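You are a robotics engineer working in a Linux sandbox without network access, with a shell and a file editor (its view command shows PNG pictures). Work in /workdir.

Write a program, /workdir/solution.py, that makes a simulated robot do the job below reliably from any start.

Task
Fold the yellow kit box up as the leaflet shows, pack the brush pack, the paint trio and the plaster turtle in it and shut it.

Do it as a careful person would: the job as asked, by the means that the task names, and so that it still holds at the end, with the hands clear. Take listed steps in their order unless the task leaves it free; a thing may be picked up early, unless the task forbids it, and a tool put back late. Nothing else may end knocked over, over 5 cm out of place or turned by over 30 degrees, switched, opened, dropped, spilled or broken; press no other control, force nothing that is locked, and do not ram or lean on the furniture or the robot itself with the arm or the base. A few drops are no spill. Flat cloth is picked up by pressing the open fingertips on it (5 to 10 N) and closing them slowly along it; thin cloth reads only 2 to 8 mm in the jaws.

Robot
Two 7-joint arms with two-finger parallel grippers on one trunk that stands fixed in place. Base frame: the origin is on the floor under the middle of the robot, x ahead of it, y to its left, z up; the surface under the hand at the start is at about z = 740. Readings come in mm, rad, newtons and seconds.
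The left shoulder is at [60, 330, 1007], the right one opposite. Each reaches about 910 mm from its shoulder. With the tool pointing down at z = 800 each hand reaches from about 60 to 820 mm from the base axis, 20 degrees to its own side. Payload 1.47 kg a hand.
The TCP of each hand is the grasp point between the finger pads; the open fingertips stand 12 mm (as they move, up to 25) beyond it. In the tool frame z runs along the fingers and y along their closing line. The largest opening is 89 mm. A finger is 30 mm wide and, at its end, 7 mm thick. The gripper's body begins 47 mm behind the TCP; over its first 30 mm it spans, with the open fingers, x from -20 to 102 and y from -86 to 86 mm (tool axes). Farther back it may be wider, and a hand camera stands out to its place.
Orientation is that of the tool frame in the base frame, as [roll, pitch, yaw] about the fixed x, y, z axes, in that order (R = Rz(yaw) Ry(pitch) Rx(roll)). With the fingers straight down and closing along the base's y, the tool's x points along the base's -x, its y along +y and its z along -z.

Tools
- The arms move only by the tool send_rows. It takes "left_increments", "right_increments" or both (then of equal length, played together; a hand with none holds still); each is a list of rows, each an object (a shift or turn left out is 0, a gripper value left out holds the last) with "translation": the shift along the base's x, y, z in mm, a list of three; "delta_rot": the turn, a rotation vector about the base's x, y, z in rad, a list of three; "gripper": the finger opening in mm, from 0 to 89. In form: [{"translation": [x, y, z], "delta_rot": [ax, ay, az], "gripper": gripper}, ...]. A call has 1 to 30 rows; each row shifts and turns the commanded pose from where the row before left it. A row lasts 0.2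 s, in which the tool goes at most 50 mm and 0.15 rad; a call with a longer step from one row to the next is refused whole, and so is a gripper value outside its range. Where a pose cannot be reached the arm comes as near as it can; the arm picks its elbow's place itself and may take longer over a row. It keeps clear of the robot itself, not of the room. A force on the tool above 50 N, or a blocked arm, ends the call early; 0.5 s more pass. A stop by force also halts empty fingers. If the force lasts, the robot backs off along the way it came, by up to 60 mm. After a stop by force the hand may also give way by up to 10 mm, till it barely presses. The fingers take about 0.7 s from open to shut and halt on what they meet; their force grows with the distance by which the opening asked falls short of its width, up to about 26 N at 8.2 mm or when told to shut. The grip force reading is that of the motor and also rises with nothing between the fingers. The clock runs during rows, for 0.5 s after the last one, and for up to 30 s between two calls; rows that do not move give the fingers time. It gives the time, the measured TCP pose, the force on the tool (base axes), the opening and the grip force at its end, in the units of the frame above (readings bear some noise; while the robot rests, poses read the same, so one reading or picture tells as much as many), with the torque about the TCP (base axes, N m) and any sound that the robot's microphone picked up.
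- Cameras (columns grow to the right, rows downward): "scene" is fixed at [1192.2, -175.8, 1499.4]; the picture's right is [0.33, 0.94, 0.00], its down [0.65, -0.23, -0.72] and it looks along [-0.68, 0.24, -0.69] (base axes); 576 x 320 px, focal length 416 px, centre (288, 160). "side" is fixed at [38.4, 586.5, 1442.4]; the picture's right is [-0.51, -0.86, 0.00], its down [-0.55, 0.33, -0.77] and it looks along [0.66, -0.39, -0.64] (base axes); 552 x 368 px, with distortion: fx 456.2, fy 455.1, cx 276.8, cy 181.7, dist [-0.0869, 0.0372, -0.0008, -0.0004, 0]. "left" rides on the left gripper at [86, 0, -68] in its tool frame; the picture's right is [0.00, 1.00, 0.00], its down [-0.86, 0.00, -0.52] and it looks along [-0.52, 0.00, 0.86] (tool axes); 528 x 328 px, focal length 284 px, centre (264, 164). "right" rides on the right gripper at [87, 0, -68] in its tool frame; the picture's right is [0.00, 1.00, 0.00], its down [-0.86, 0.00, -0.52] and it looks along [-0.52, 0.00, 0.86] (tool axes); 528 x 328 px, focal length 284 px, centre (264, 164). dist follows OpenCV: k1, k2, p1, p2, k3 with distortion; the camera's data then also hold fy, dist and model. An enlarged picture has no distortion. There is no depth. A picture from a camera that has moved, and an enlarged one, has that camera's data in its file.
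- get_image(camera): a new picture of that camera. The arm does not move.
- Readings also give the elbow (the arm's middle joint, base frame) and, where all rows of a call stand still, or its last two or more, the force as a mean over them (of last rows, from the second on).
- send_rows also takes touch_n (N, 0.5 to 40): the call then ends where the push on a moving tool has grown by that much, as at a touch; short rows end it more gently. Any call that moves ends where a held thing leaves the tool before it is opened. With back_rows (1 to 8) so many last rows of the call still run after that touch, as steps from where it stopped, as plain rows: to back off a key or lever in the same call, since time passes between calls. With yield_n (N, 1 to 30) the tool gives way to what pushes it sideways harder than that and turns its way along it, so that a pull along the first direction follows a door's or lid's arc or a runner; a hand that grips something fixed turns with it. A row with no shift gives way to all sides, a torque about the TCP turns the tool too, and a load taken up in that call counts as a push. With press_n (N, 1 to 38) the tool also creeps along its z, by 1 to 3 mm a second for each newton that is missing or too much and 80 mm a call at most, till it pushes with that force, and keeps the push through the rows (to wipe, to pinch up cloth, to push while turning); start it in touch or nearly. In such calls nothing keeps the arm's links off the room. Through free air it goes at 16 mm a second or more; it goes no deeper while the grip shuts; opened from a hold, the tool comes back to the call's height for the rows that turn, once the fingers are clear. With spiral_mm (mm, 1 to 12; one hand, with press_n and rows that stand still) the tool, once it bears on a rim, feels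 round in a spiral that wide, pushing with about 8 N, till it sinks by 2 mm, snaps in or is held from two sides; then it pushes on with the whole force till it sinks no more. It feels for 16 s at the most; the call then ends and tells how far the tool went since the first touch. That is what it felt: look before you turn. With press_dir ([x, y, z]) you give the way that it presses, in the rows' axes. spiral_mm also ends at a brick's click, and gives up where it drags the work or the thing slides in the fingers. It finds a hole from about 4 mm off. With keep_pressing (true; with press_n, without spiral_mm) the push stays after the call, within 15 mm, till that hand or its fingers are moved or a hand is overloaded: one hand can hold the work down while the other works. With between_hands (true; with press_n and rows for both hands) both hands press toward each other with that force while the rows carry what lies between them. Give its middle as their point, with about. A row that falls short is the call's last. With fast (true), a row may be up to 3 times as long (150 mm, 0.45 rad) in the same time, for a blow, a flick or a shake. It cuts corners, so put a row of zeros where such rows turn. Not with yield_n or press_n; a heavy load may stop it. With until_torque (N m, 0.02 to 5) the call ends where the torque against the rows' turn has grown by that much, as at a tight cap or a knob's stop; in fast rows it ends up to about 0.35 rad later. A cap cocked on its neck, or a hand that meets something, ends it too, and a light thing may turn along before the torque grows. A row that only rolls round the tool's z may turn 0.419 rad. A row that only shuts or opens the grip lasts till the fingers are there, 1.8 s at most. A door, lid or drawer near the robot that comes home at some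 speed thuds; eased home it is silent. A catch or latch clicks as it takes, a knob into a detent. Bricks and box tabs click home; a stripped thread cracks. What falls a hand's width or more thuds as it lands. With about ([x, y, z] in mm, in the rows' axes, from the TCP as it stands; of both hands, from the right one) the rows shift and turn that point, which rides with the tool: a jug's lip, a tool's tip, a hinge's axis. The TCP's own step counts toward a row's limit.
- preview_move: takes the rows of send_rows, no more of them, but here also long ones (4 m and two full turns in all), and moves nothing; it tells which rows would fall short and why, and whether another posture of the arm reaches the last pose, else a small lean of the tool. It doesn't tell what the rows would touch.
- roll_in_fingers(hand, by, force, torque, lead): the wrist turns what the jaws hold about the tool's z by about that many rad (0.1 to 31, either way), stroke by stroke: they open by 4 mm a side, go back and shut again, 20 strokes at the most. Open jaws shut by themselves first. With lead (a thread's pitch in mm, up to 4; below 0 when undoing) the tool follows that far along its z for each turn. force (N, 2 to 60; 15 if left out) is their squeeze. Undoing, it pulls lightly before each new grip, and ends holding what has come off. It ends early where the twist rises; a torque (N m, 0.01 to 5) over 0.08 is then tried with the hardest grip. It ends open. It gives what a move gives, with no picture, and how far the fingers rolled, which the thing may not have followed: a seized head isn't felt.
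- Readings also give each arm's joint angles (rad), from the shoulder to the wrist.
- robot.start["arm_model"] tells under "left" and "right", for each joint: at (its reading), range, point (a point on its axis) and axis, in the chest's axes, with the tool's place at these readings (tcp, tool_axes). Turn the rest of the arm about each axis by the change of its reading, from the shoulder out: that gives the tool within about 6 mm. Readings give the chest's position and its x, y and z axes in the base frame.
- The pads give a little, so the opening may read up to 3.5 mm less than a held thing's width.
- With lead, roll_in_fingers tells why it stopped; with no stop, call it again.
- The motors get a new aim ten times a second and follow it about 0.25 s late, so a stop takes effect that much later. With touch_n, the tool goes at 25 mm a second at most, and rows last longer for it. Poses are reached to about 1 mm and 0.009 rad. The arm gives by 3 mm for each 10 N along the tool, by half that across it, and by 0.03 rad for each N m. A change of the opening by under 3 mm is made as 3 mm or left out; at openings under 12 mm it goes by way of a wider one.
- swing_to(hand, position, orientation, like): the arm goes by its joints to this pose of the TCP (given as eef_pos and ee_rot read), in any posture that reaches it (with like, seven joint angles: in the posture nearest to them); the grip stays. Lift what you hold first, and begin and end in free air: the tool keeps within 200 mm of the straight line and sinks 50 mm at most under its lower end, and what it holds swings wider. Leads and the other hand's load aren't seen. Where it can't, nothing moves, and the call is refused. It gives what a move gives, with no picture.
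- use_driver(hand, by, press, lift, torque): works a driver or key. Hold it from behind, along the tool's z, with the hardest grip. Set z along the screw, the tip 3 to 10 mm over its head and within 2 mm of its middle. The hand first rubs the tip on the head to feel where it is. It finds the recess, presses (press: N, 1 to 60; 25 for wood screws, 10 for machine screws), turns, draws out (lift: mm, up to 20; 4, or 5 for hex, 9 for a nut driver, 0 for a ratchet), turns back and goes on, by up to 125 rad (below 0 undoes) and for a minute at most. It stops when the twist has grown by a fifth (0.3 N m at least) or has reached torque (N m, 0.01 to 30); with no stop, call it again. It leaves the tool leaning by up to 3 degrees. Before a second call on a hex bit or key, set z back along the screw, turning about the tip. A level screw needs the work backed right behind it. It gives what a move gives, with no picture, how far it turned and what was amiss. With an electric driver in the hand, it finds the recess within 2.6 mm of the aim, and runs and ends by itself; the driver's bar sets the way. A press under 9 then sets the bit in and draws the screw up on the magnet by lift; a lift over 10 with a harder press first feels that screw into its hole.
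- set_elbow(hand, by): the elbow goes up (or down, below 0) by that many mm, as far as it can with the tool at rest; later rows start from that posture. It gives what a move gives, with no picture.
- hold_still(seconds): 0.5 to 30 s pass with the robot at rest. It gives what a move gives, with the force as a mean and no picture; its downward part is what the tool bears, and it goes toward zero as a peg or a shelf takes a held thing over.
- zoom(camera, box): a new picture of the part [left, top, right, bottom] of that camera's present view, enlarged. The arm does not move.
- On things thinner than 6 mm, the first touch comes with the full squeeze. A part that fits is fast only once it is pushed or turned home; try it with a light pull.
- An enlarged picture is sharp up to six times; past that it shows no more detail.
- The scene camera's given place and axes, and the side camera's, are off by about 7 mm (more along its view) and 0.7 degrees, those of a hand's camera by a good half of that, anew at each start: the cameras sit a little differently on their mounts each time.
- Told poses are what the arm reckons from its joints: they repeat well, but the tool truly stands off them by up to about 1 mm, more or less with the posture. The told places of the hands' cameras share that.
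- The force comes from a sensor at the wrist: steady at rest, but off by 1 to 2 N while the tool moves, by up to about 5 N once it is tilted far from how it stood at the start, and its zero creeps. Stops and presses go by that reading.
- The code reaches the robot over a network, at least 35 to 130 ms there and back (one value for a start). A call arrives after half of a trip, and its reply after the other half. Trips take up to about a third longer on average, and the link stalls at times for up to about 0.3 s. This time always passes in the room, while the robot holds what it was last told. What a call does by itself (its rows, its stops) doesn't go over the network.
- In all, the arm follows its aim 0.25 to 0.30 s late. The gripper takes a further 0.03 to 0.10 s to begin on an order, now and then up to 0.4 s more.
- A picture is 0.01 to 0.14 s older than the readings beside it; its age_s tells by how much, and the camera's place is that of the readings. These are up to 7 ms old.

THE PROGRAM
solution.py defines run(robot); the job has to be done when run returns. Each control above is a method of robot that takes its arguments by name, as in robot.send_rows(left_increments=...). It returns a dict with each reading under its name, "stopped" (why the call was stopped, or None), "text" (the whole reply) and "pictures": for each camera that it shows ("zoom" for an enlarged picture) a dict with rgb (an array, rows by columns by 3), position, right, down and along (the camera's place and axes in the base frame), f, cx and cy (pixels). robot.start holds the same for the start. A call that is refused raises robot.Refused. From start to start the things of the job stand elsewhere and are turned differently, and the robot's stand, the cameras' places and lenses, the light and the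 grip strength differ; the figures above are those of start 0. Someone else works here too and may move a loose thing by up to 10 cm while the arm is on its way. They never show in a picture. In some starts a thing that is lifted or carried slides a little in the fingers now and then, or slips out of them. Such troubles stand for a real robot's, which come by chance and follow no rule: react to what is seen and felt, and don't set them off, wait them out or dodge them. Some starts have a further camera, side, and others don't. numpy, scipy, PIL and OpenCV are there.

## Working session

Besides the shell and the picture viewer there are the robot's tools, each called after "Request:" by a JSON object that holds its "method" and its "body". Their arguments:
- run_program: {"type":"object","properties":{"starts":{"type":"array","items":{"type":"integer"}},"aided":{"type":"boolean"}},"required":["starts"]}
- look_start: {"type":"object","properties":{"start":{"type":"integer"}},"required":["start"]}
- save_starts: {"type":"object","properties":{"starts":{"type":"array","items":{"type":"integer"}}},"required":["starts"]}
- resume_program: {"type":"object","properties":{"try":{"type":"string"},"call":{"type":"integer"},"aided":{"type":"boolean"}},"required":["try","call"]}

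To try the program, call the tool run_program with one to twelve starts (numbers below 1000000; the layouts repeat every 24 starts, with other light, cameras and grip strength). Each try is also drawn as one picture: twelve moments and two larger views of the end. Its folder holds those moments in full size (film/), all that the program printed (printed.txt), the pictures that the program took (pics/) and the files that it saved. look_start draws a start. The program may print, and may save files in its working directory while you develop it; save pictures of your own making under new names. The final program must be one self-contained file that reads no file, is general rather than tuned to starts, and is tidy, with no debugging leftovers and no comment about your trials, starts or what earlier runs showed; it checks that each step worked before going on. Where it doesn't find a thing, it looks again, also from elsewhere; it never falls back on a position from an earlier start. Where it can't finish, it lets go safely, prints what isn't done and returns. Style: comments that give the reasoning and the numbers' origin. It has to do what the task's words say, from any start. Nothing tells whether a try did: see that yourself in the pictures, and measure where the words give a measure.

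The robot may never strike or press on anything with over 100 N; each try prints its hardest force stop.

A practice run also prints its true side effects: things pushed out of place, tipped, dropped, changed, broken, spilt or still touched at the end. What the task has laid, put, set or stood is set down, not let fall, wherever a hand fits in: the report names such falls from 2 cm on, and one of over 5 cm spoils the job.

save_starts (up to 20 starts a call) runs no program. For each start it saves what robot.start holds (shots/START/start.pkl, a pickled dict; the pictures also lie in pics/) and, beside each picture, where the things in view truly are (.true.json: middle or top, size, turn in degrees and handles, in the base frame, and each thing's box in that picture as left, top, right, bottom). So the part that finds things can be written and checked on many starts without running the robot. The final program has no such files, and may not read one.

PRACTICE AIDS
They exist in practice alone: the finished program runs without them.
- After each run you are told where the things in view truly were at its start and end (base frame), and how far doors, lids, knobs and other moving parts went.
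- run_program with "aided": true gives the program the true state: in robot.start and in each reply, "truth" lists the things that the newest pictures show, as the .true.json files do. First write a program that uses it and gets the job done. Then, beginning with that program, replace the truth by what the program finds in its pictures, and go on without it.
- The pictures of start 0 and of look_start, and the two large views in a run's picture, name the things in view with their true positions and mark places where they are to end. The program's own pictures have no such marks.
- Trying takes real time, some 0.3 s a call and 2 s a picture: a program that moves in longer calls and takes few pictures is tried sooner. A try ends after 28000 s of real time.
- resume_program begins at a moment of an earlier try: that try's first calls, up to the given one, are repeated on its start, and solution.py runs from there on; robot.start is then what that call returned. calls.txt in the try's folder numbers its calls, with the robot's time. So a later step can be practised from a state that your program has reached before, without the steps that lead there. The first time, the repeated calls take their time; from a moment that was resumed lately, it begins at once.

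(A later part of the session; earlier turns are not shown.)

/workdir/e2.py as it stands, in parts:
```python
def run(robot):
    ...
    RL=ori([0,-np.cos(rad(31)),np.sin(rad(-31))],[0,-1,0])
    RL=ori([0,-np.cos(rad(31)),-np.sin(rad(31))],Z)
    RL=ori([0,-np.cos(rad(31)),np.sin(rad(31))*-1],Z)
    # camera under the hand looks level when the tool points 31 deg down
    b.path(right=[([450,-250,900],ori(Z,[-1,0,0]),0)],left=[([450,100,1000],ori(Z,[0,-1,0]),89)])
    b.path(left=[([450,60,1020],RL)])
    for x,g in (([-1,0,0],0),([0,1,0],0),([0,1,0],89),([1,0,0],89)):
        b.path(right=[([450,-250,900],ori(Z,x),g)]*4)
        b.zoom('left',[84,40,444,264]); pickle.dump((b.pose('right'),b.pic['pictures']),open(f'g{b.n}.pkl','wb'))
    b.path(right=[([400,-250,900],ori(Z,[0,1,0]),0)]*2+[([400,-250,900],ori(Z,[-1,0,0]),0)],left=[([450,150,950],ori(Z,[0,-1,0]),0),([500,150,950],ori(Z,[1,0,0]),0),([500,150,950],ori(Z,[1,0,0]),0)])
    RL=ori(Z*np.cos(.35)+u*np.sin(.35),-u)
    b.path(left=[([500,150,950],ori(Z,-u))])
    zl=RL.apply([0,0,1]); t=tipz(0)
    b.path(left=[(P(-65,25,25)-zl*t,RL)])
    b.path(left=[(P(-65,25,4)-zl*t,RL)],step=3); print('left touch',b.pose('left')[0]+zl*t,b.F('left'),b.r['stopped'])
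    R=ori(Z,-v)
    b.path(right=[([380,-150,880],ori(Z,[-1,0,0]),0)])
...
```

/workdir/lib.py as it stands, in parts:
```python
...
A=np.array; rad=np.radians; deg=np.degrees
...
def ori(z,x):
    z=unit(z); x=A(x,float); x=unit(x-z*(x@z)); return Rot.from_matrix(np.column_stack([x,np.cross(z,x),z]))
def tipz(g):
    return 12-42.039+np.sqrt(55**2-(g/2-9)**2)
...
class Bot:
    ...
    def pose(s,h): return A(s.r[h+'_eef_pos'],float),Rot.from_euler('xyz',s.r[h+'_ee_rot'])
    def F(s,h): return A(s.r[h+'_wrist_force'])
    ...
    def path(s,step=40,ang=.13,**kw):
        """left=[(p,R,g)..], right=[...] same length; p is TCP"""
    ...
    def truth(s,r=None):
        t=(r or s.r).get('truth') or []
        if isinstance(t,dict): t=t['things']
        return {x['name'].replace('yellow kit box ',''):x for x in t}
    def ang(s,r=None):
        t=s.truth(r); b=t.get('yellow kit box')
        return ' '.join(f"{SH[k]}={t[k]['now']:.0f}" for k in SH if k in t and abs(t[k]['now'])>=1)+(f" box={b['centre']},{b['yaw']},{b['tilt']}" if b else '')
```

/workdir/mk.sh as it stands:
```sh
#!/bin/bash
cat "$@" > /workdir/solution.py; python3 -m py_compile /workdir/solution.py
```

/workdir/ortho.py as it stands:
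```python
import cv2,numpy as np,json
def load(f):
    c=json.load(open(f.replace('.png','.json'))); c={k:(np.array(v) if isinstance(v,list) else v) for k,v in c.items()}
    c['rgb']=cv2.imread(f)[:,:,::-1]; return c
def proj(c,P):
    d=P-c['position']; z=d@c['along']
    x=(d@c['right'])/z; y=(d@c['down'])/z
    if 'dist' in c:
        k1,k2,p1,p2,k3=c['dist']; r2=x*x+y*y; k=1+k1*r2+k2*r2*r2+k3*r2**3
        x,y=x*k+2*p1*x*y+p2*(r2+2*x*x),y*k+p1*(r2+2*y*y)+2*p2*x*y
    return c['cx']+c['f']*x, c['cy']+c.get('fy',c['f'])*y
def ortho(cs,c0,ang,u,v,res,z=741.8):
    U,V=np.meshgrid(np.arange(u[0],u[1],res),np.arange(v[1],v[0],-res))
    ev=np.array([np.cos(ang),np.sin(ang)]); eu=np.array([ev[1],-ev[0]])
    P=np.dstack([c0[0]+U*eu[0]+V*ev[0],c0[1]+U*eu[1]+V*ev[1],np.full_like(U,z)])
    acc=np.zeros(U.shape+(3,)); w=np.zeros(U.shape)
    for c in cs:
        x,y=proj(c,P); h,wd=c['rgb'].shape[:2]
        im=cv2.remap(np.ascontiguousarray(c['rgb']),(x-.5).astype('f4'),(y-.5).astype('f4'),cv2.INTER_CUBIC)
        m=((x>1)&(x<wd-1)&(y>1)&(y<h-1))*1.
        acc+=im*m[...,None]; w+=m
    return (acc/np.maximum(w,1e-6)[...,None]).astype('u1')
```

```bash
cd /workdir
cat > e5.py <<'E'
def run(robot):
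    b=Bot(robot); Z=A([0,0,-1.])
    a=rad(-5); v=A([np.cos(a),np.sin(a),0]); u=A([v[1],-v[0],0]); c=A([539.4,91,740]); k=A([0,0,1.])
    P=lambda U,V,z: c+U*u+V*v+z*k
    al=rad(2)
    R=ori(Z*np.cos(al)+v*np.sin(al),-u)
    zr=R.apply([0,0,1]); yr=R.apply([0,1,0]); s=np.sign(yr@v)
    off=zr*11.3-s*yr*44.4   # pad edge of the near finger from the TCP
    b.path(right=[(P(20,-112,30)-off,R,89)])
    for bias in (2.5,4):
        b.path(right=[(P(30,-112,10)-off,R,89)],step=15)
        b.path(right=[(P(30,-112,0.6)-off,R,89)],step=5); print(b.pose('right')[0]+off,b.F('right'))
        b.path(right=[(P(30,-108,0.6)-off,R,89)],step=5)
        for i in range(8):
            b.path(right=[(b.cmd['right'][0]+v*1,R)]); print(round((b.pose('right')[0]+off-c)@v,1),b.F('right'))
            if b.F('right')[0]<-3: break
        p0=b.cmd['right'][0]
        W=[(p0+v*55.5*(1-np.cos(rad(th)))+k*55.5*np.sin(rad(th))+v*bias*min(th/30,1),R) for th in (4,12,21,30,38,45)]
        b.path(right=W); print(b.F('right'),b.F('left'),b.ang())
        b.path(right=[(W[-1][0]-v*45,R)],step=20); print('rel',b.ang())
        if b.truth()['front wall']['now']>9: break
    else: return
    for th in (45,60,75,90,105,120,135):
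        cur=b.truth()['front wall']['now']; c=A(b.truth()['yellow kit box']['centre'])*[1,1,0]+[0,0,740]
        def Q(th,r=45):
            if th<=90: return P(30,-52-55.5*np.cos(rad(th))-1.5,max(55.5*np.sin(rad(th))-10,1.5))-off
            return P(30,-52-r*np.cos(rad(th))-1.5,r*np.sin(rad(th)))-off
        b.path(right=[(Q(max(cur-8,0))-v*6,R)]+[(Q(x),R) for x in np.linspace(cur,th,5)],step=20)
        print(th,b.F('right'),b.ang(),end=' -> ')
        b.path(right=[(Q(x)-v*3,R) for x in np.linspace(th,max(th-70,5),4)],step=20); print(b.ang())
    b.r=robot.hold_still(seconds=4); print(b.ang())
E
./mk.sh lib.py e5.py
```

```text
(no output)
```

Request:
{"method": "resume_program", "body": {"try": "007_start0", "call": 4, "aided": true}}

```text
start 0: the program ran to its end; ended at 34 s after 18 calls; force stops 0; side effects: kit box is still touched; picture: runs/010_start0/film.png
truly, at the start (base frame, mm): yellow kit box middle [539.0, 91.0, 741.0], turned -95.0 degrees; brush pack middle [620.0, -279.0, 748.0], turned 111.0 degrees; yellow kit box inside top [543.0, 91.0, 742.0], turned -95.0 degrees; paint trio middle [637.0, -112.0, 749.0], turned 174.0 degrees; plaster turtle middle [620.0, 464.0, 749.0], turned 172.0 degrees; yellow kit box left front ear middle [472.0, 209.0, 741.0], turned to -0.0 degrees (shut 90.0, open 0.0); yellow kit box front wall middle [460.0, 98.0, 741.0], turned to 0.0 degrees (shut 90.0, open 0.0); yellow kit box left outer wall middle [550.0, 210.0, 741.0], turned to 0.0 degrees (shut 90.0, open 0.0); yellow kit box left wall top middle [553.0, 240.0, 741.0], turned to -0.0 degrees (shut 90.0, open 0.0); yellow kit box left inner wall middle [556.0, 269.0, 741.0], turned to -0.0 degrees (shut 90.0, open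 0.0); yellow kit box right inner wall middle [523.0, -87.0, 741.0], turned to -0.0 degrees (shut 90.0, open 0.0); yellow kit box right wall top middle [526.0, -58.0, 741.0], turned to -0.0 degrees (shut 90.0, open 0.0); yellow kit box right front ear middle [451.0, -12.0, 741.0], turned to -0.0 degrees (shut 90.0, open 0.0); yellow kit box right outer wall middle [528.0, -27.0, 741.0], turned to 0.0 degrees (shut 90.0, open 0.0); yellow kit box left back ear middle [628.0, 195.0, 741.0], turned to 0.0 degrees (shut 90.0, open 0.0); yellow kit box back wall middle [619.0, 84.0, 741.0], turned to 0.0 degrees (shut 90.0, open 0.0)
truly, at the end (base frame, mm): yellow kit box middle [544.0, 90.0, 741.0], turned -94.0 degrees; brush pack middle [620.0, -279.0, 748.0], turned 111.0 degrees; yellow kit box inside top [548.0, 90.0, 742.0], turned -94.0 degrees; paint trio middle [637.0, -112.0, 749.0], turned 174.0 degrees; plaster turtle middle [620.0, 464.0, 749.0], turned 172.0 degrees; yellow kit box left outer wall middle [552.0, 209.0, 741.0], turned to 0.3 degrees (shut 90.0, open 0.0); yellow kit box front wall middle [464.0, 95.0, 741.0], turned to -0.0 degrees (shut 90.0, open 0.0); yellow kit box left back ear middle [629.0, 195.0, 741.0], turned to 0.3 degrees (shut 90.0, open 0.0); yellow kit box left wall top middle [554.0, 239.0, 741.0], turned to -0.0 degrees (shut 90.0, open 0.0); yellow kit box back wall middle [624.0, 84.0, 741.0], turned to 0.0 degrees (shut 90.0, open 0.0); yellow kit box right front ear middle [458.0, -16.0, 741.0], turned to -0.0 degrees (shut 90.0, open 0.0); yellow kit box left inner wall middle [556.0, 269.0, 741.0], turned to -0.0 degrees (shut 90.0, open 0.0); yellow kit box left front ear middle [473.0, 206.0, 741.0], turned to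 0.0 degrees (shut 90.0, open 0.0); yellow kit box right outer wall middle [536.0, -29.0, 741.0], turned to 0.0 degrees (shut 90.0, open 0.0); yellow kit box left lid wing middle [710.0, 182.0, 741.0], turned to 0.2 degrees (shut 90.0, open 0.0); yellow kit box lid middle [702.0, 79.0, 741.0], turned to -0.0 degrees (shut 90.0, open 0.0)
truly, parts that move: yellow kit box left front ear turns from 90 (shut) to 0 (open) degrees: -0 at the start, -0 to -0 on the way, 0 at the end; yellow kit box front wall turns from 90 (shut) to 0 (open) degrees: 0 at the start, 0 to 0 on the way, -0 at the end; yellow kit box left outer wall turns from 90 (shut) to 0 (open) degrees: 0 at the start, 0 to 0.3 on the way, 0.3 at the end; yellow kit box left wall top turns from 90 (shut) to 0 (open) degrees: -0 at the start, -0 to -0 on the way, -0 at the end; yellow kit box left inner wall turns from 90 (shut) to 0 (open) degrees: -0 at the start, -0 to -0 on the way, -0 at the end; yellow kit box right inner wall turns from 90 (shut) to 0 (open) degrees: -0 at the start, -0 to -0 on the way, -0 at the end; yellow kit box right wall top turns from 90 (shut) to 0 (open) degrees: -0 at the start, -0 to -0 on the way, -0 at the end; yellow kit box right front ear turns from 90 (shut) to 0 (open) degrees: -0 at the start, -0 to -0 on the way, -0 at the end
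[425.2  70.8 741.2] [-0.2 -0.5  1.1]
-108.1 [-1.5  0.4  0.6]
-107.6 [-3.2  0.6  1.8]
[-0.1  0.1 -0.4] [-1.6  0.7 10.2]  box=[541.0, 90.0, 741.0],-95.0,0
rel  box=[541.0, 90.0, 741.0],-95.0,0
[425.3  70.8 741.3] [-0.4  0.3  0.4]
-107.7 [-0.3 -0.1 -0.1]
-105.8 [-0.7 -0.3  1.6]
-105.7 [-1.2  0.4  0.2]
-105.3 [-2.8  0.6  0.4]
-105.2 [-4.3 -0.9  1.3]
[ 0.  -0.1 -0.1] [0.5 0.3 9. ]  box=[544.0, 90.0, 741.0],-94.0,0
rel  box=[544.0, 90.0, 741.0],-94.0,0
```

```bash
cd /workdir; cat > e6.py <<'E'
def run(robot):
    b=Bot(robot); Z=A([0,0,-1.])
    a=rad(-5); v=A([np.cos(a),np.sin(a),0]); u=A([v[1],-v[0],0]); c=A([539.4,91,740]); k=A([0,0,1.])
    P=lambda U,V,z: c+U*u+V*v+z*k
    RL=ori(Z*np.cos(.3)-v*np.sin(.3),-u); zl=RL.apply([0,0,1]); t=24
    b.path(left=[(b.cmd['left'][0]+k*25,b.cmd['left'][1]),(P(20,35,25)-zl*t,RL)])
    b.path(left=[(P(20,35,-3)-zl*t,RL)],step=6); print('left',b.pose('left')[0]+zl*t,b.F('left'))
    g=50
    for name,al,N in (('press',3,6),('pos',3,0),('press',7,6),('press',3,10)):
        al=rad(al)
        R=ori(Z*np.cos(al)+v*np.sin(al),-u)
        zr=R.apply([0,0,1]); yr=R.apply([0,1,0]); s=np.sign(yr@v)
        off=zr*tipz(g)-s*yr*g/2   # pad edge of the near finger from the TCP
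        c=A(b.truth()['yellow kit box']['centre'])*[1,1,0]+[0,0,740]
        b.path(right=[(P(30,-112,30)-off,R,g),(P(30,-112,10)-off,R,g)])
        b.path(right=[(P(30,-112,6.5*np.sin(al)-.3)-off,R,g)],step=5); print(name,b.pose('right')[0]+off,b.F('right'))
        b.path(right=[(P(30,-106,6.5*np.sin(al)-.3)-off,R,g)],step=3); print((b.pose('right')[0]+off-c)@v,b.F('right'))
        p0=b.cmd['right'][0]
        if name=='press':
            W=[(p0+v*55.5*(1-np.cos(rad(th)))+k*55.5*np.sin(rad(th)),R) for th in (0,0,1,3,6,9,12,15)]
            b.path(right=W,press_n=N,press_dir=v.tolist()); b.cmd['right']=(b.pose('right')[0],R)
        else:
            W=[(p0+v*55.5*(1-np.cos(rad(th)))+k*55.5*np.sin(rad(th))+v*(1+th*.2),R) for th in (0,1,3,6,9,12,15)]
            b.path(right=W)
        print((b.pose('right')[0]+off-c)@v,b.F('right'),b.F('left'),b.ang())
        if b.truth()['front wall']['now']>9:
            p0=b.cmd['right'][0]-v*55.5*(1-np.cos(rad(15)))-k*55.5*np.sin(rad(15))
            W=[(p0+v*55.5*(1-np.cos(rad(th)))+k*55.5*np.sin(rad(th))+v*(0 if N else (th-15)*.1),R) for th in (18,22,26,30,35,40,45)]
            b.path(right=W,**(dict(press_n=N,press_dir=v.tolist()) if N else {})); b.cmd['right']=(b.pose('right')[0],R)
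            print(b.F('right'),b.F('left'),b.ang())
        b.path(right=[(b.cmd['right'][0]-v*25,R)],step=20); print('rel',b.ang())
        if b.truth()['front wall']['now']>9: break
    else: return
    for th in (45,60,75,90,105,120,135):
        cur=b.truth()['front wall']['now']; c=A(b.truth()['yellow kit box']['centre'])*[1,1,0]+[0,0,740]
        def Q(th,r=45):
            if th<=90: return P(30,-52-55.5*np.cos(rad(th))-1.5,max(55.5*np.sin(rad(th))-10,1.5))-off
            return P(30,-52-r*np.cos(rad(th))-1.5,r*np.sin(rad(th)))-off
        b.path(right=[(Q(max(cur-8,0))-v*6,R)]+[(Q(x),R) for x in np.linspace(cur,th,5)],step=20)
        print(th,b.F('right'),b.ang(),end=' -> ')
        b.path(right=[(Q(x)-v*3,R) for x in np.linspace(th,max(th-70,5),4)],step=20); print(b.ang())
    b.r=robot.hold_still(seconds=4); print(b.ang())
E
./mk.sh lib.py e6.py
```

```text
(no output)
```

Request:
{"method": "resume_program", "body": {"try": "007_start0", "call": 4, "aided": true}}

```text
start 0: the program ran to its end; ended at 58 s after 29 calls; force stops 0; side effects: kit box is still touched; kit box front is still touched; picture: runs/011_start0/film.png
truly, at the start (base frame, mm): yellow kit box middle [539.0, 91.0, 741.0], turned -95.0 degrees; brush pack middle [620.0, -279.0, 748.0], turned 111.0 degrees; yellow kit box inside top [543.0, 91.0, 742.0], turned -95.0 degrees; paint trio middle [637.0, -112.0, 749.0], turned 174.0 degrees; plaster turtle middle [620.0, 464.0, 749.0], turned 172.0 degrees; yellow kit box left front ear middle [472.0, 209.0, 741.0], turned to -0.0 degrees (shut 90.0, open 0.0); yellow kit box front wall middle [460.0, 98.0, 741.0], turned to 0.0 degrees (shut 90.0, open 0.0); yellow kit box left outer wall middle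 [550.0, 210.0, 741.0], turned to 0.0 degrees (shut 90.0, open 0.0); yellow kit box left wall top middle [553.0, 240.0, 741.0], turned to -0.0 degrees (shut 90.0, open 0.0); yellow kit box left inner wall middle [556.0, 269.0, 741.0], turned to -0.0 degrees (shut 90.0, open 0.0); yellow kit box right inner wall middle [523.0, -87.0, 741.0], turned to -0.0 degrees (shut 90.0, open 0.0); yellow kit box right wall top middle [526.0, -58.0, 741.0], turned to -0.0 degrees (shut 90.0, open 0.0); yellow kit box right front ear middle [451.0, -12.0, 741.0], turned to -0.0 degrees (shut 90.0, open 0.0); yellow kit box right outer wall middle [528.0, -27.0, 741.0], turned to 0.0 degrees (shut 90.0, open 0.0); yellow kit box left back ear middle [628.0, 195.0, 741.0], turned to 0.0 degrees (shut 90.0, open 0.0); yellow kit box back wall middle [619.0, 84.0, 741.0], turned to 0.0 degrees (shut 90.0, open 0.0)
truly, at the end (base frame, mm): yellow kit box middle [546.0, 91.0, 741.0], turned -95.0 degrees; brush pack middle [620.0, -279.0, 748.0], turned 111.0 degrees; yellow kit box inside top [550.0, 90.0, 742.0], turned -95.0 degrees; paint trio middle [637.0, -112.0, 749.0], turned 174.0 degrees; plaster turtle middle [620.0, 464.0, 749.0], turned 172.0 degrees; yellow kit box back wall middle [626.0, 84.0, 741.0], turned to 0.1 degrees (shut 90.0, open 0.0); yellow kit box front wall middle [485.0, 96.0, 767.0], turned to 70.2 degrees (shut 90.0, open 0.0); yellow kit box right front ear middle [476.0, -15.0, 766.0], turned to -0.0 degrees (shut 90.0, open 0.0); yellow kit box right back ear middle [614.0, -27.0, 741.0], turned to 0.3 degrees (shut 90.0, open 0.0); yellow kit box right outer wall middle [536.0, -28.0, 741.0], turned to 0.0 degrees (shut 90.0, open 0.0); yellow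 kit box lid middle [704.0, 77.0, 741.0], turned to -0.1 degrees (shut 90.0, open 0.0); yellow kit box left back ear middle [633.0, 195.0, 741.0], turned to 0.0 degrees (shut 90.0, open 0.0); yellow kit box right wall top middle [533.0, -58.0, 741.0], turned to -0.0 degrees (shut 90.0, open 0.0); yellow kit box right lid wing middle [697.0, -26.0, 741.0], turned to 0.0 degrees (shut 90.0, open 0.0); yellow kit box left outer wall middle [556.0, 209.0, 741.0], turned to 0.1 degrees (shut 90.0, open 0.0); yellow kit box left front ear middle [494.0, 206.0, 766.0], turned to 0.0 degrees (shut 90.0, open 0.0)
truly, parts that move: yellow kit box left front ear turns from 90 (shut) to 0 (open) degrees: -0 at the start, -0 to -0 on the way, 0 at the end; yellow kit box front wall turns from 90 (shut) to 0 (open) degrees: 0 at the start, 0 to 71.3 on the way, 70.2 at the end; yellow kit box left outer wall turns from 90 (shut) to 0 (open) degrees: 0 at the start, 0 to 0.2 on the way, 0.1 at the end; yellow kit box left wall top turns from 90 (shut) to 0 (open) degrees: -0 at the start, -0 to -0 on the way, -0 at the end; yellow kit box left inner wall turns from 90 (shut) to 0 (open) degrees: -0 at the start, -0 to -0 on the way, -0 at the end; yellow kit box right inner wall turns from 90 (shut) to 0 (open) degrees: -0 at the start, -0 to -0 on the way, -0 at the end; yellow kit box right wall top turns from 90 (shut) to 0 (open) degrees: -0 at the start, -0 to -0 on the way, -0 at the end; yellow kit box right front ear turns from 90 (shut) to 0 (open) degrees: -0 at the start, -0 to -0 on the way, -0 at the end
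5.0,0 -> F=19 box=[542.0, 90.0, 741.0],-95.0,0
STOP None ['right hand out of reach, approached as far as the arm can: row 5 (row 5: the arm would meet the other arm; short by 5.0 mm and 0.0 rad)']
60 [-2.5  1.3 -0.4] F=46 box=[542.0, 90.0, 741.0],-95.0,0 -> STOP None ['right hand out of reach, approached as far as the arm can: row 1 (row 1: the arm would meet the other arm; short by 10.0 mm and 0.0 rad)']
F=46 box=[542.0, 89.0, 741.0],-95.0,0
STOP None ['right hand out of reach, approached as far as the arm can: row 3 (row 3: the arm would meet the other arm; short by 6.0 mm and 0.0 rad)']
75 [-6.7 -2.2  3.2] F=39 box=[543.0, 89.0, 741.0],-95.0,0 -> STOP None ['right hand out of reach, approached as far as the arm can: row 1 (row 1: the arm would meet the other arm; short by 13.0 mm and 0.017 rad)']
F=39 box=[543.0, 89.0, 741.0],-95.0,0
STOP None ['right hand out of reach, approached as far as the arm can: row 3 (row 3: the arm would meet the other arm; short by 3.0 mm and 0.0 rad)']
90 [-5.2 -0.2  2.4] F=46 box=[543.0, 90.0, 741.0],-95.0,0 -> STOP None ['right hand out of reach, approached as far as the arm can: row 2 (row 2: the arm would meet the other arm; short by 5.0 mm and 0.0 rad)']
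F=71 box=[546.0, 90.0, 741.0],-95.0,0
STOP None ['right hand out of reach, approached as far as the arm can: row 2 (row 2: the arm would meet the other arm; short by 4.0 mm and 0.0 rad)']
105 [-14.   -0.8   1.1] F=71 box=[545.0, 90.0, 741.0],-95.0,0 -> STOP None ['right hand out of reach, approached as far as the arm can: row 1 (row 1: the arm would meet the other arm; short by 14.0 mm and 0.0 rad)']
F=71 box=[545.0, 90.0, 741.0],-95.0,0
STOP None ['right hand out of reach, approached as far as the arm can: row 3 (row 3: the arm would meet the other arm; short by 12.0 mm and 0.0 rad)']
120 [-14.   -2.1   2.9] F=70 box=[545.0, 90.0, 741.0],-95.0,0 -> STOP None ['right hand out of reach, approached as far as the arm can: row 1 (row 1: the arm would meet the other arm; short by 19.0 mm and 0.0 rad)']
F=70 box=[545.0, 90.0, 741.0],-95.0,0
STOP None ['right hand out of reach, approached as far as the arm can: row 3 (row 3: the arm would meet the other arm; short by 16.0 mm and 0.0 rad)']
135 [-14.9  -3.4   3.2] F=70 box=[546.0, 90.0, 741.0],-95.0,0 -> STOP None ['right hand out of reach, approached as far as the arm can: row 1 (row 1: the arm would meet the other arm; short by 16.0 mm and 0.0 rad)']
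F=70 box=[546.0, 90.0, 741.0],-95.0,0
F=70 box=[546.0, 91.0, 741.0],-95.0,0
```

```bash
cd /workdir; grep -v STOP runs/011_start0/printed.txt | head -20; cat runs/011_start0/calls.txt | tr '\n' ';'
```

```text
left [573.2  67.7 742.1] [-8.3  4.  20.3]
press [426.7  71.6 740.8] [ 0.  -0.2  1.9]
-107.49186437903477 [-2.6  0.3  2.9]
-104.13469728113392 [-4.8  0.3 -1.1] [-3.8  2.1 18.6] F=12 box=[542.0, 90.0, 741.0],-95.0,0
[-0.2 -0.2 -0.2] [-2.8  1.7 18.3] F=6 box=[542.0, 90.0, 741.0],-95.0,0
rel F=6 box=[542.0, 90.0, 741.0],-95.0,0
pos [428.1  70.4 740.8] [ 0.  -0.2  0.5]
-107.15814367250823 [-2.  -0.1  2.7]
-104.15212842968346 [-4.8  0.7 -0.3] [-2.5  1.5 17.8] F=19 box=[542.0, 90.0, 741.0],-95.0,0
[-5.7 -0.1  0.8] [-2.5  1.6 17.7] F=37 box=[542.0, 90.0, 741.0],-95.0,0
rel F=13 box=[542.0, 90.0, 741.0],-95.0,0
45 [-2.7  1.4 -0.2] F=45 box=[542.0, 90.0, 741.0],-95.0,0 -> F=19 box=[542.0, 90.0, 741.0],-95.0,0
F=46 box=[542.0, 89.0, 741.0],-95.0,0
F=39 box=[543.0, 89.0, 741.0],-95.0,0
F=71 box=[546.0, 90.0, 741.0],-95.0,0
F=71 box=[545.0, 90.0, 741.0],-95.0,0
F=70 box=[545.0, 90.0, 741.0],-95.0,0
F=70 box=[546.0, 90.0, 741.0],-95.0,0
F=70 box=[546.0, 91.0, 741.0],-95.0,0
1 6.6 s send_rows;2 8.8 s send_rows;3 10.7 s send_rows;4 13.2 s send_rows;5 14.9 s send_rows;6 16.5 s send_rows;7 19.9 s send_rows;8 20.9 s send_rows;9 22.2 s send_rows;10 24.4 s send_rows;11 26.3 s send_rows;12 27.3 s send_rows;13 28.5 s send_rows;14 29.5 s send_rows;15 30.7 s send_rows;16 32.7 s send_rows;17 34.3 s send_rows;18 35.4 s send_rows;19 37.8 s send_rows;20 39.3 s send_rows;21 40.9 s send_rows;22 41.7 s send_rows;23 42.9 s send_rows;24 43.7 s send_rows;25 45.0 s send_rows;26 46.5 s send_rows;27 48.0 s send_rows;28 48.8 s send_rows;29 50.0 s send_rows;30 50.9 s send_rows;31 52.4 s send_rows;32 53.2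 s send_rows;33 57.8 s hold_still;
```

View /workdir/runs/011_start0/film.png

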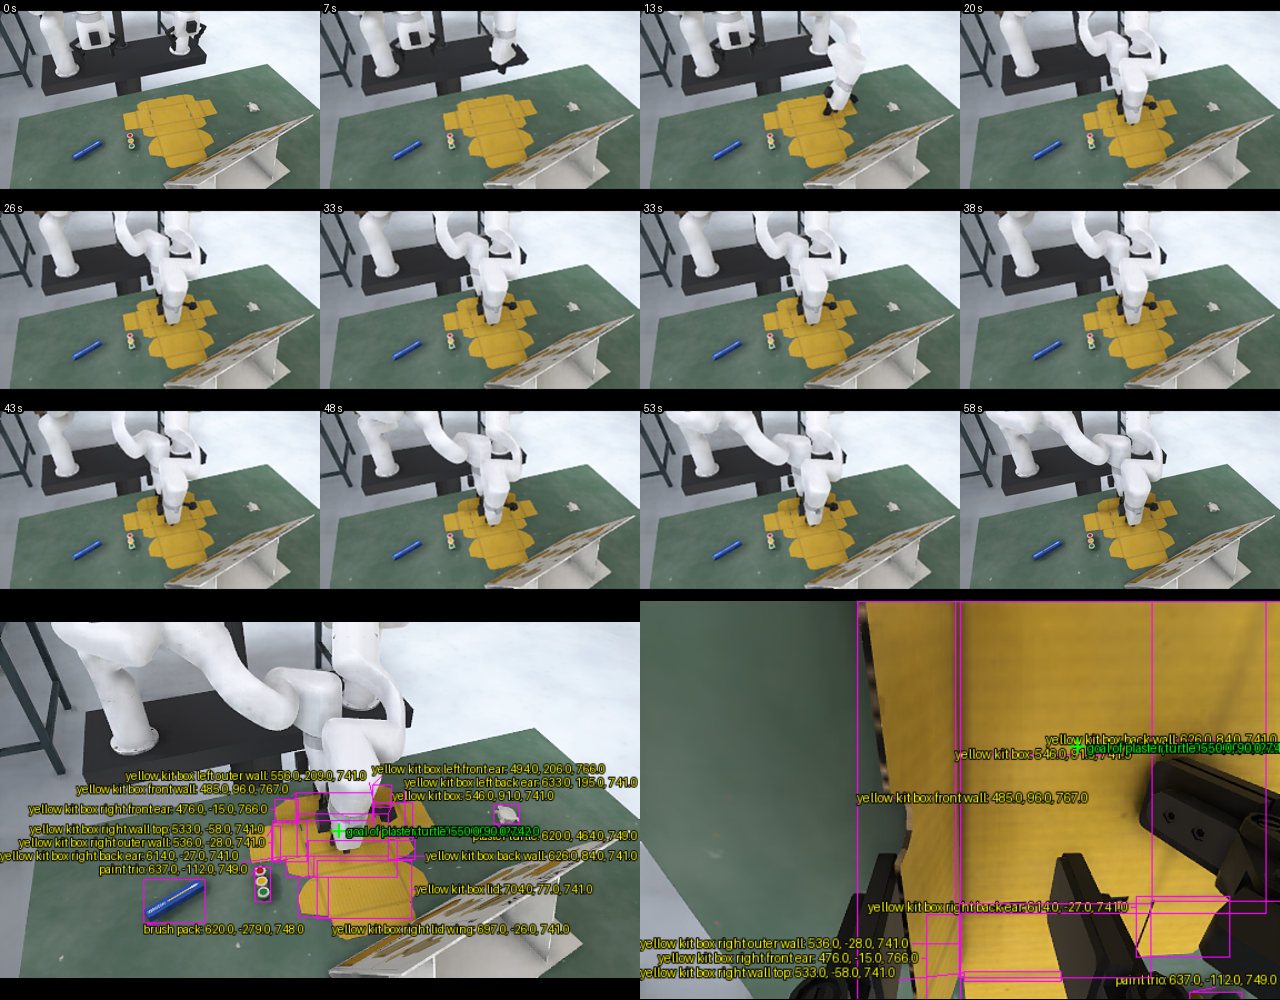

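```bash
cd /workdir
python3 - <<'E'
from ortho import *
import pickle
out=[]
for s in range(24):
    d=pickle.load(open(f'shots/{s}/start.pkl','rb'))['pictures']
    ims=[]
    for k in ('scene','side','left','right'):
        o=ortho([d[k]],(0,0),0,(-700,700),(100,1100),5,z=740).astype(float); ims.append(o)
    ims=np.array(ims)
    r,g,b=ims[...,0],ims[...,1],ims[...,2]
    score=((g>r*1.12)&(g>b*1.02))*2.+((r>b*1.8)&(g>b*1.5))*2+(ims.sum(-1)>0)*.5+np.array([0,0,.2,.2])[:,None,None]
    o=np.take_along_axis(ims,score.argmax(0)[None,...,None],0)[0].astype('u1')[:,:,::-1].copy()
    for x in (300,500,700,900): cv2.line(o,(0,(1100-x)//5),(12,(1100-x)//5),(0,0,255)); cv2.line(o,(137,(1100-x)//5),(143,(1100-x)//5),(0,0,255))
    cv2.putText(o,str(s),(15,15),0,.5,(0,0,255),2)
    m=(score.max(0)>2)[:,100:180].mean(1)>.8; print(s,1100-5*np.nonzero(m)[0].max(),end='; ')
    out.append(o)
cv2.imwrite('v/a.png',np.vstack([np.hstack(out[i:i+6]) for i in range(0,24,6)]))
E
```

```text
0 355; 1 440; 2 350; 3 400; 4 305; 5 400; 6 400; 7 345; 8 345; 9 350; 10 395; 11 350; 12 390; 13 350; 14 325; 15 350; 16 255; 17 355; 18 390; 19 345; 20 395; 21 300; 22 445; 23 395; 
```

View /workdir/v/a.png

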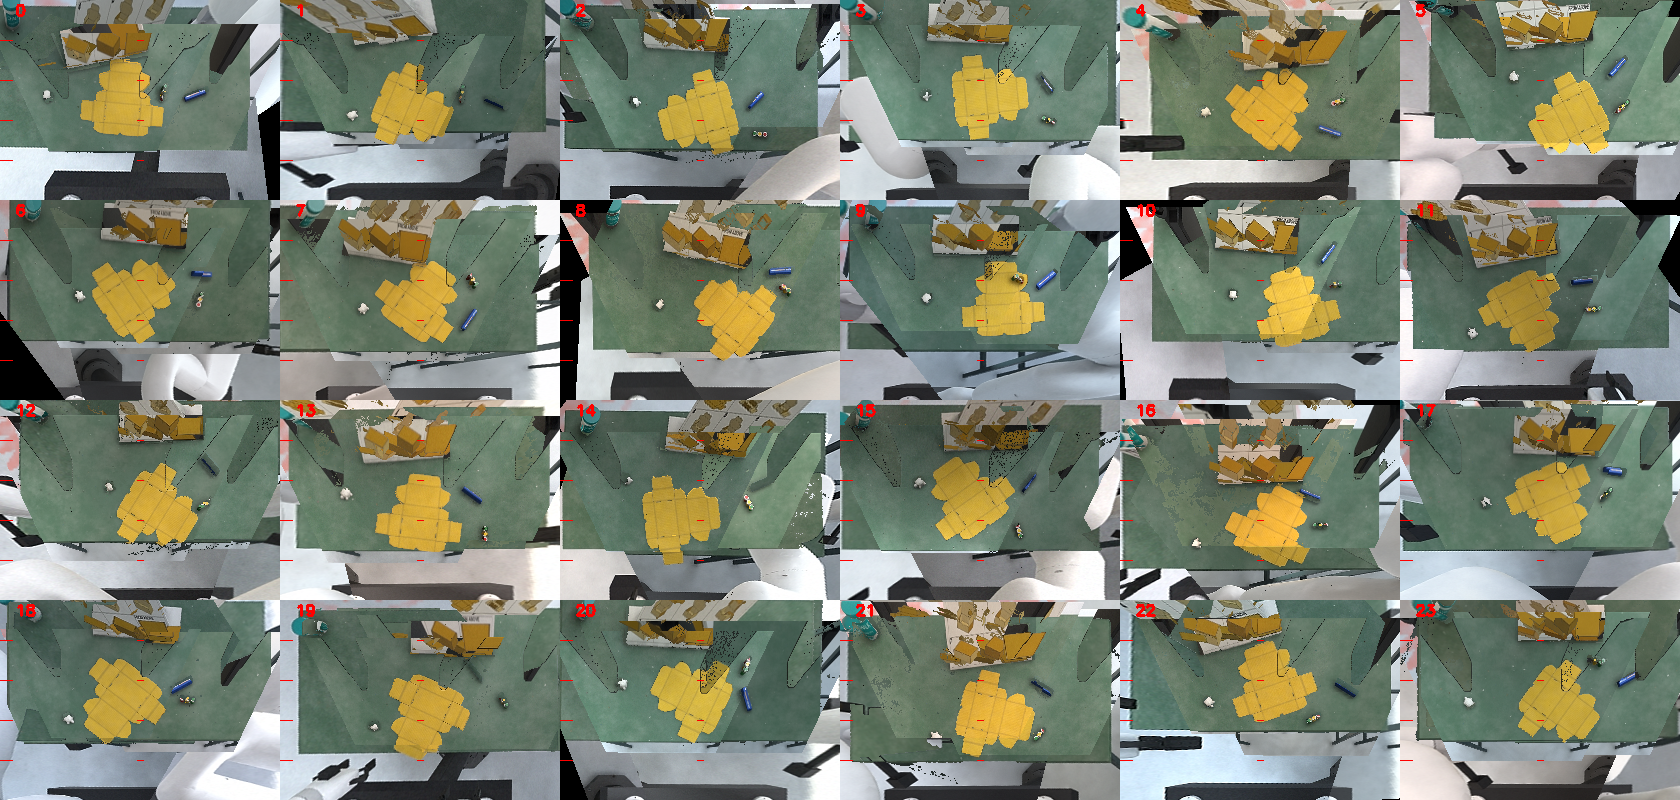

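```bash
cd /workdir
python3 -c "
from ortho import *
P='runs/003_start0/pics/'
o=ortho([load(P+'011_zoom.png')],(539.4,91),np.radians(-5),(-160,160),(80,280),1/3)[:,:,::-1].copy()
for u in range(-150,151,10): cv2.line(o,((u+160)*3,0),((u+160)*3,12 if u%50==0 else 5),(255,255,255),1)
for v in range(90,281,10): cv2.line(o,(0,(280-v)*3),(12 if v%50==0 else 5,(280-v)*3),(255,255,255),1)
cv2.imwrite('v/b.png',o)
"; python3 - <<'E'
import pickle,numpy as np
d=pickle.load(open('/workdir/shots/5/start.pkl','rb'))
print({k:d[k] for k in d if 'eef' in k or 'joint' in k})
for s in range(24):
    d=pickle.load(open(f'/workdir/shots/{s}/start.pkl','rb')); p=d['pictures']
    print(s,np.round(p['left']['f']),p['left']['rgb'].shape[:2],'dist' in p['left'],np.round(p['scene']['position']),np.round(p['scene']['f']),'dist' in p['scene'],np.round(p['side']['position']),np.round(d['left_eef_pos']),np.round(d['right_eef_pos']))
E
```

```text
{'left_eef_pos': [462.6, -3.9, 1071.9], 'left_joint angles': [0.442, 0.161, 0.281, 1.552, -0.045, 1.436, -2.417], 'right_eef_pos': [405.4, -347.1, 1060.0], 'right_joint angles': [-1.07, -0.679, 0.735, 2.183, 0.436, 1.504, 2.655]}
0 284.0 (328, 528) False [1192. -176. 1499.] 416.0 False [  38.  586. 1442.] [ 422.  189. 1006.] [ 433. -161. 1026.]
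1 284.0 (328, 528) False [ 484. -798. 1390.] 339.0 False [  384. -1433.  1780.] [463. 190. 985.] [ 436. -156.  993.]
2 284.0 (328, 528) False [ 182. -429. 1527.] 343.0 False [ 142.  860. 1651.] [ 442.  135. 1034.] [ 546. -331. 1019.]
3 284.0 (328, 528) False [ 483.  536. 1540.] 326.0 False [ 317. -541. 1540.] [ 447.  121. 1014.] [ 404. -226. 1035.]
4 284.0 (328, 528) False [ 413. -816. 1329.] 350.0 False [ 252.  671. 1328.] [ 452.  104. 1001.] [ 400. -233. 1082.]
5 284.0 (328, 528) False [  402. -1000.  1716.] 440.0 False [ 922. -662. 1480.] [ 463.   -4. 1072.] [ 405. -347. 1060.]
6 284.0 (328, 528) False [ 498.  486. 1614.] 315.0 False [  66.  767. 2222.] [ 442.  135. 1007.] [ 407. -220. 1082.]
7 284.0 (328, 528) False [ 157.  698. 1335.] 440.0 False [-385. 1654. 1930.] [ 377.  106. 1073.] [ 434. -161.  995.]
8 284.0 (328, 528) False [ 213.  498. 1468.] 374.0 False [1138.  208. 1468.] [ 390.   29. 1078.] [ 431. -474. 1010.]
9 284.0 (328, 528) False [   6.  829. 1556.] 440.0 False [ 392. -756. 1371.] [528. 157. 973.] [ 463. -235.  988.]
10 284.0 (328, 528) False [ 506.  593. 1430.] 400.0 False [1022.  120. 1633.] [ 513.   85. 1029.] [ 414. -351. 1062.]
11 284.0 (328, 528) False [ 390. -574. 1505.] 385.0 False [1038.  153. 1577.] [ 428.  175. 1051.] [ 482. -130. 1022.]
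12 284.0 (328, 528) False [  280. -1055.  1524.] 440.0 False [ 181.  810. 1524.] [ 376.  112. 1081.] [ 437. -237. 1040.]
13 284.0 (328, 528) False [ 331.  767. 1331.] 360.0 False [  341. -1005.  1500.] [ 366.  138. 1076.] [ 479. -277. 1024.]
14 284.0 (328, 528) False [ 181.  850. 1752.] 440.0 False [1078.   37. 1623.] [ 419.  195. 1010.] [ 444. -130.  994.]
15 284.0 (328, 528) False [ 179.  806. 1711.] 440.0 False [ 856. -507. 1474.] [ 415.  205. 1030.] [ 431. -170. 1005.]
16 284.0 (328, 528) False [  34.  618. 1409.] 440.0 False [ 770. -606. 1409.] [ 451.  104. 1027.] [ 442. -252. 1073.]
17 284.0 (328, 528) False [ 306. -713. 1427.] 440.0 False [ 188.  859. 1632.] [ 434.  162. 1064.] [ 444. -228. 1082.]
18 284.0 (328, 528) False [ 271. -636. 1393.] 440.0 False [ 195. 1044. 1579.] [495. 201. 978.] [ 420. -192. 1010.]
19 284.0 (328, 528) False [ 886. -505. 1611.] 313.0 False [ 217.  772. 1752.] [455.  85. 975.] [ 418. -321. 1058.]
20 284.0 (328, 528) False [ 380.  771. 1373.] 378.0 False [ 229. 1221. 1986.] [ 418.  198. 1013.] [ 414. -206. 1046.]
21 284.0 (328, 528) False [ 397. -682. 1490.] 428.0 False [ -294. -1419.  2325.] [ 490.  112. 1054.] [ 406. -222. 1082.]
22 284.0 (328, 528) False [ 412. -859. 1346.] 406.0 False [ 252.  586. 1346.] [512.  85. 995.] [ 401. -232. 1059.]
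23 284.0 (328, 528) False [ 429. -722. 1543.] 337.0 False [ -16. 1036. 2046.] [ 374.  118. 1075.] [ 405. -225. 1074.]
```

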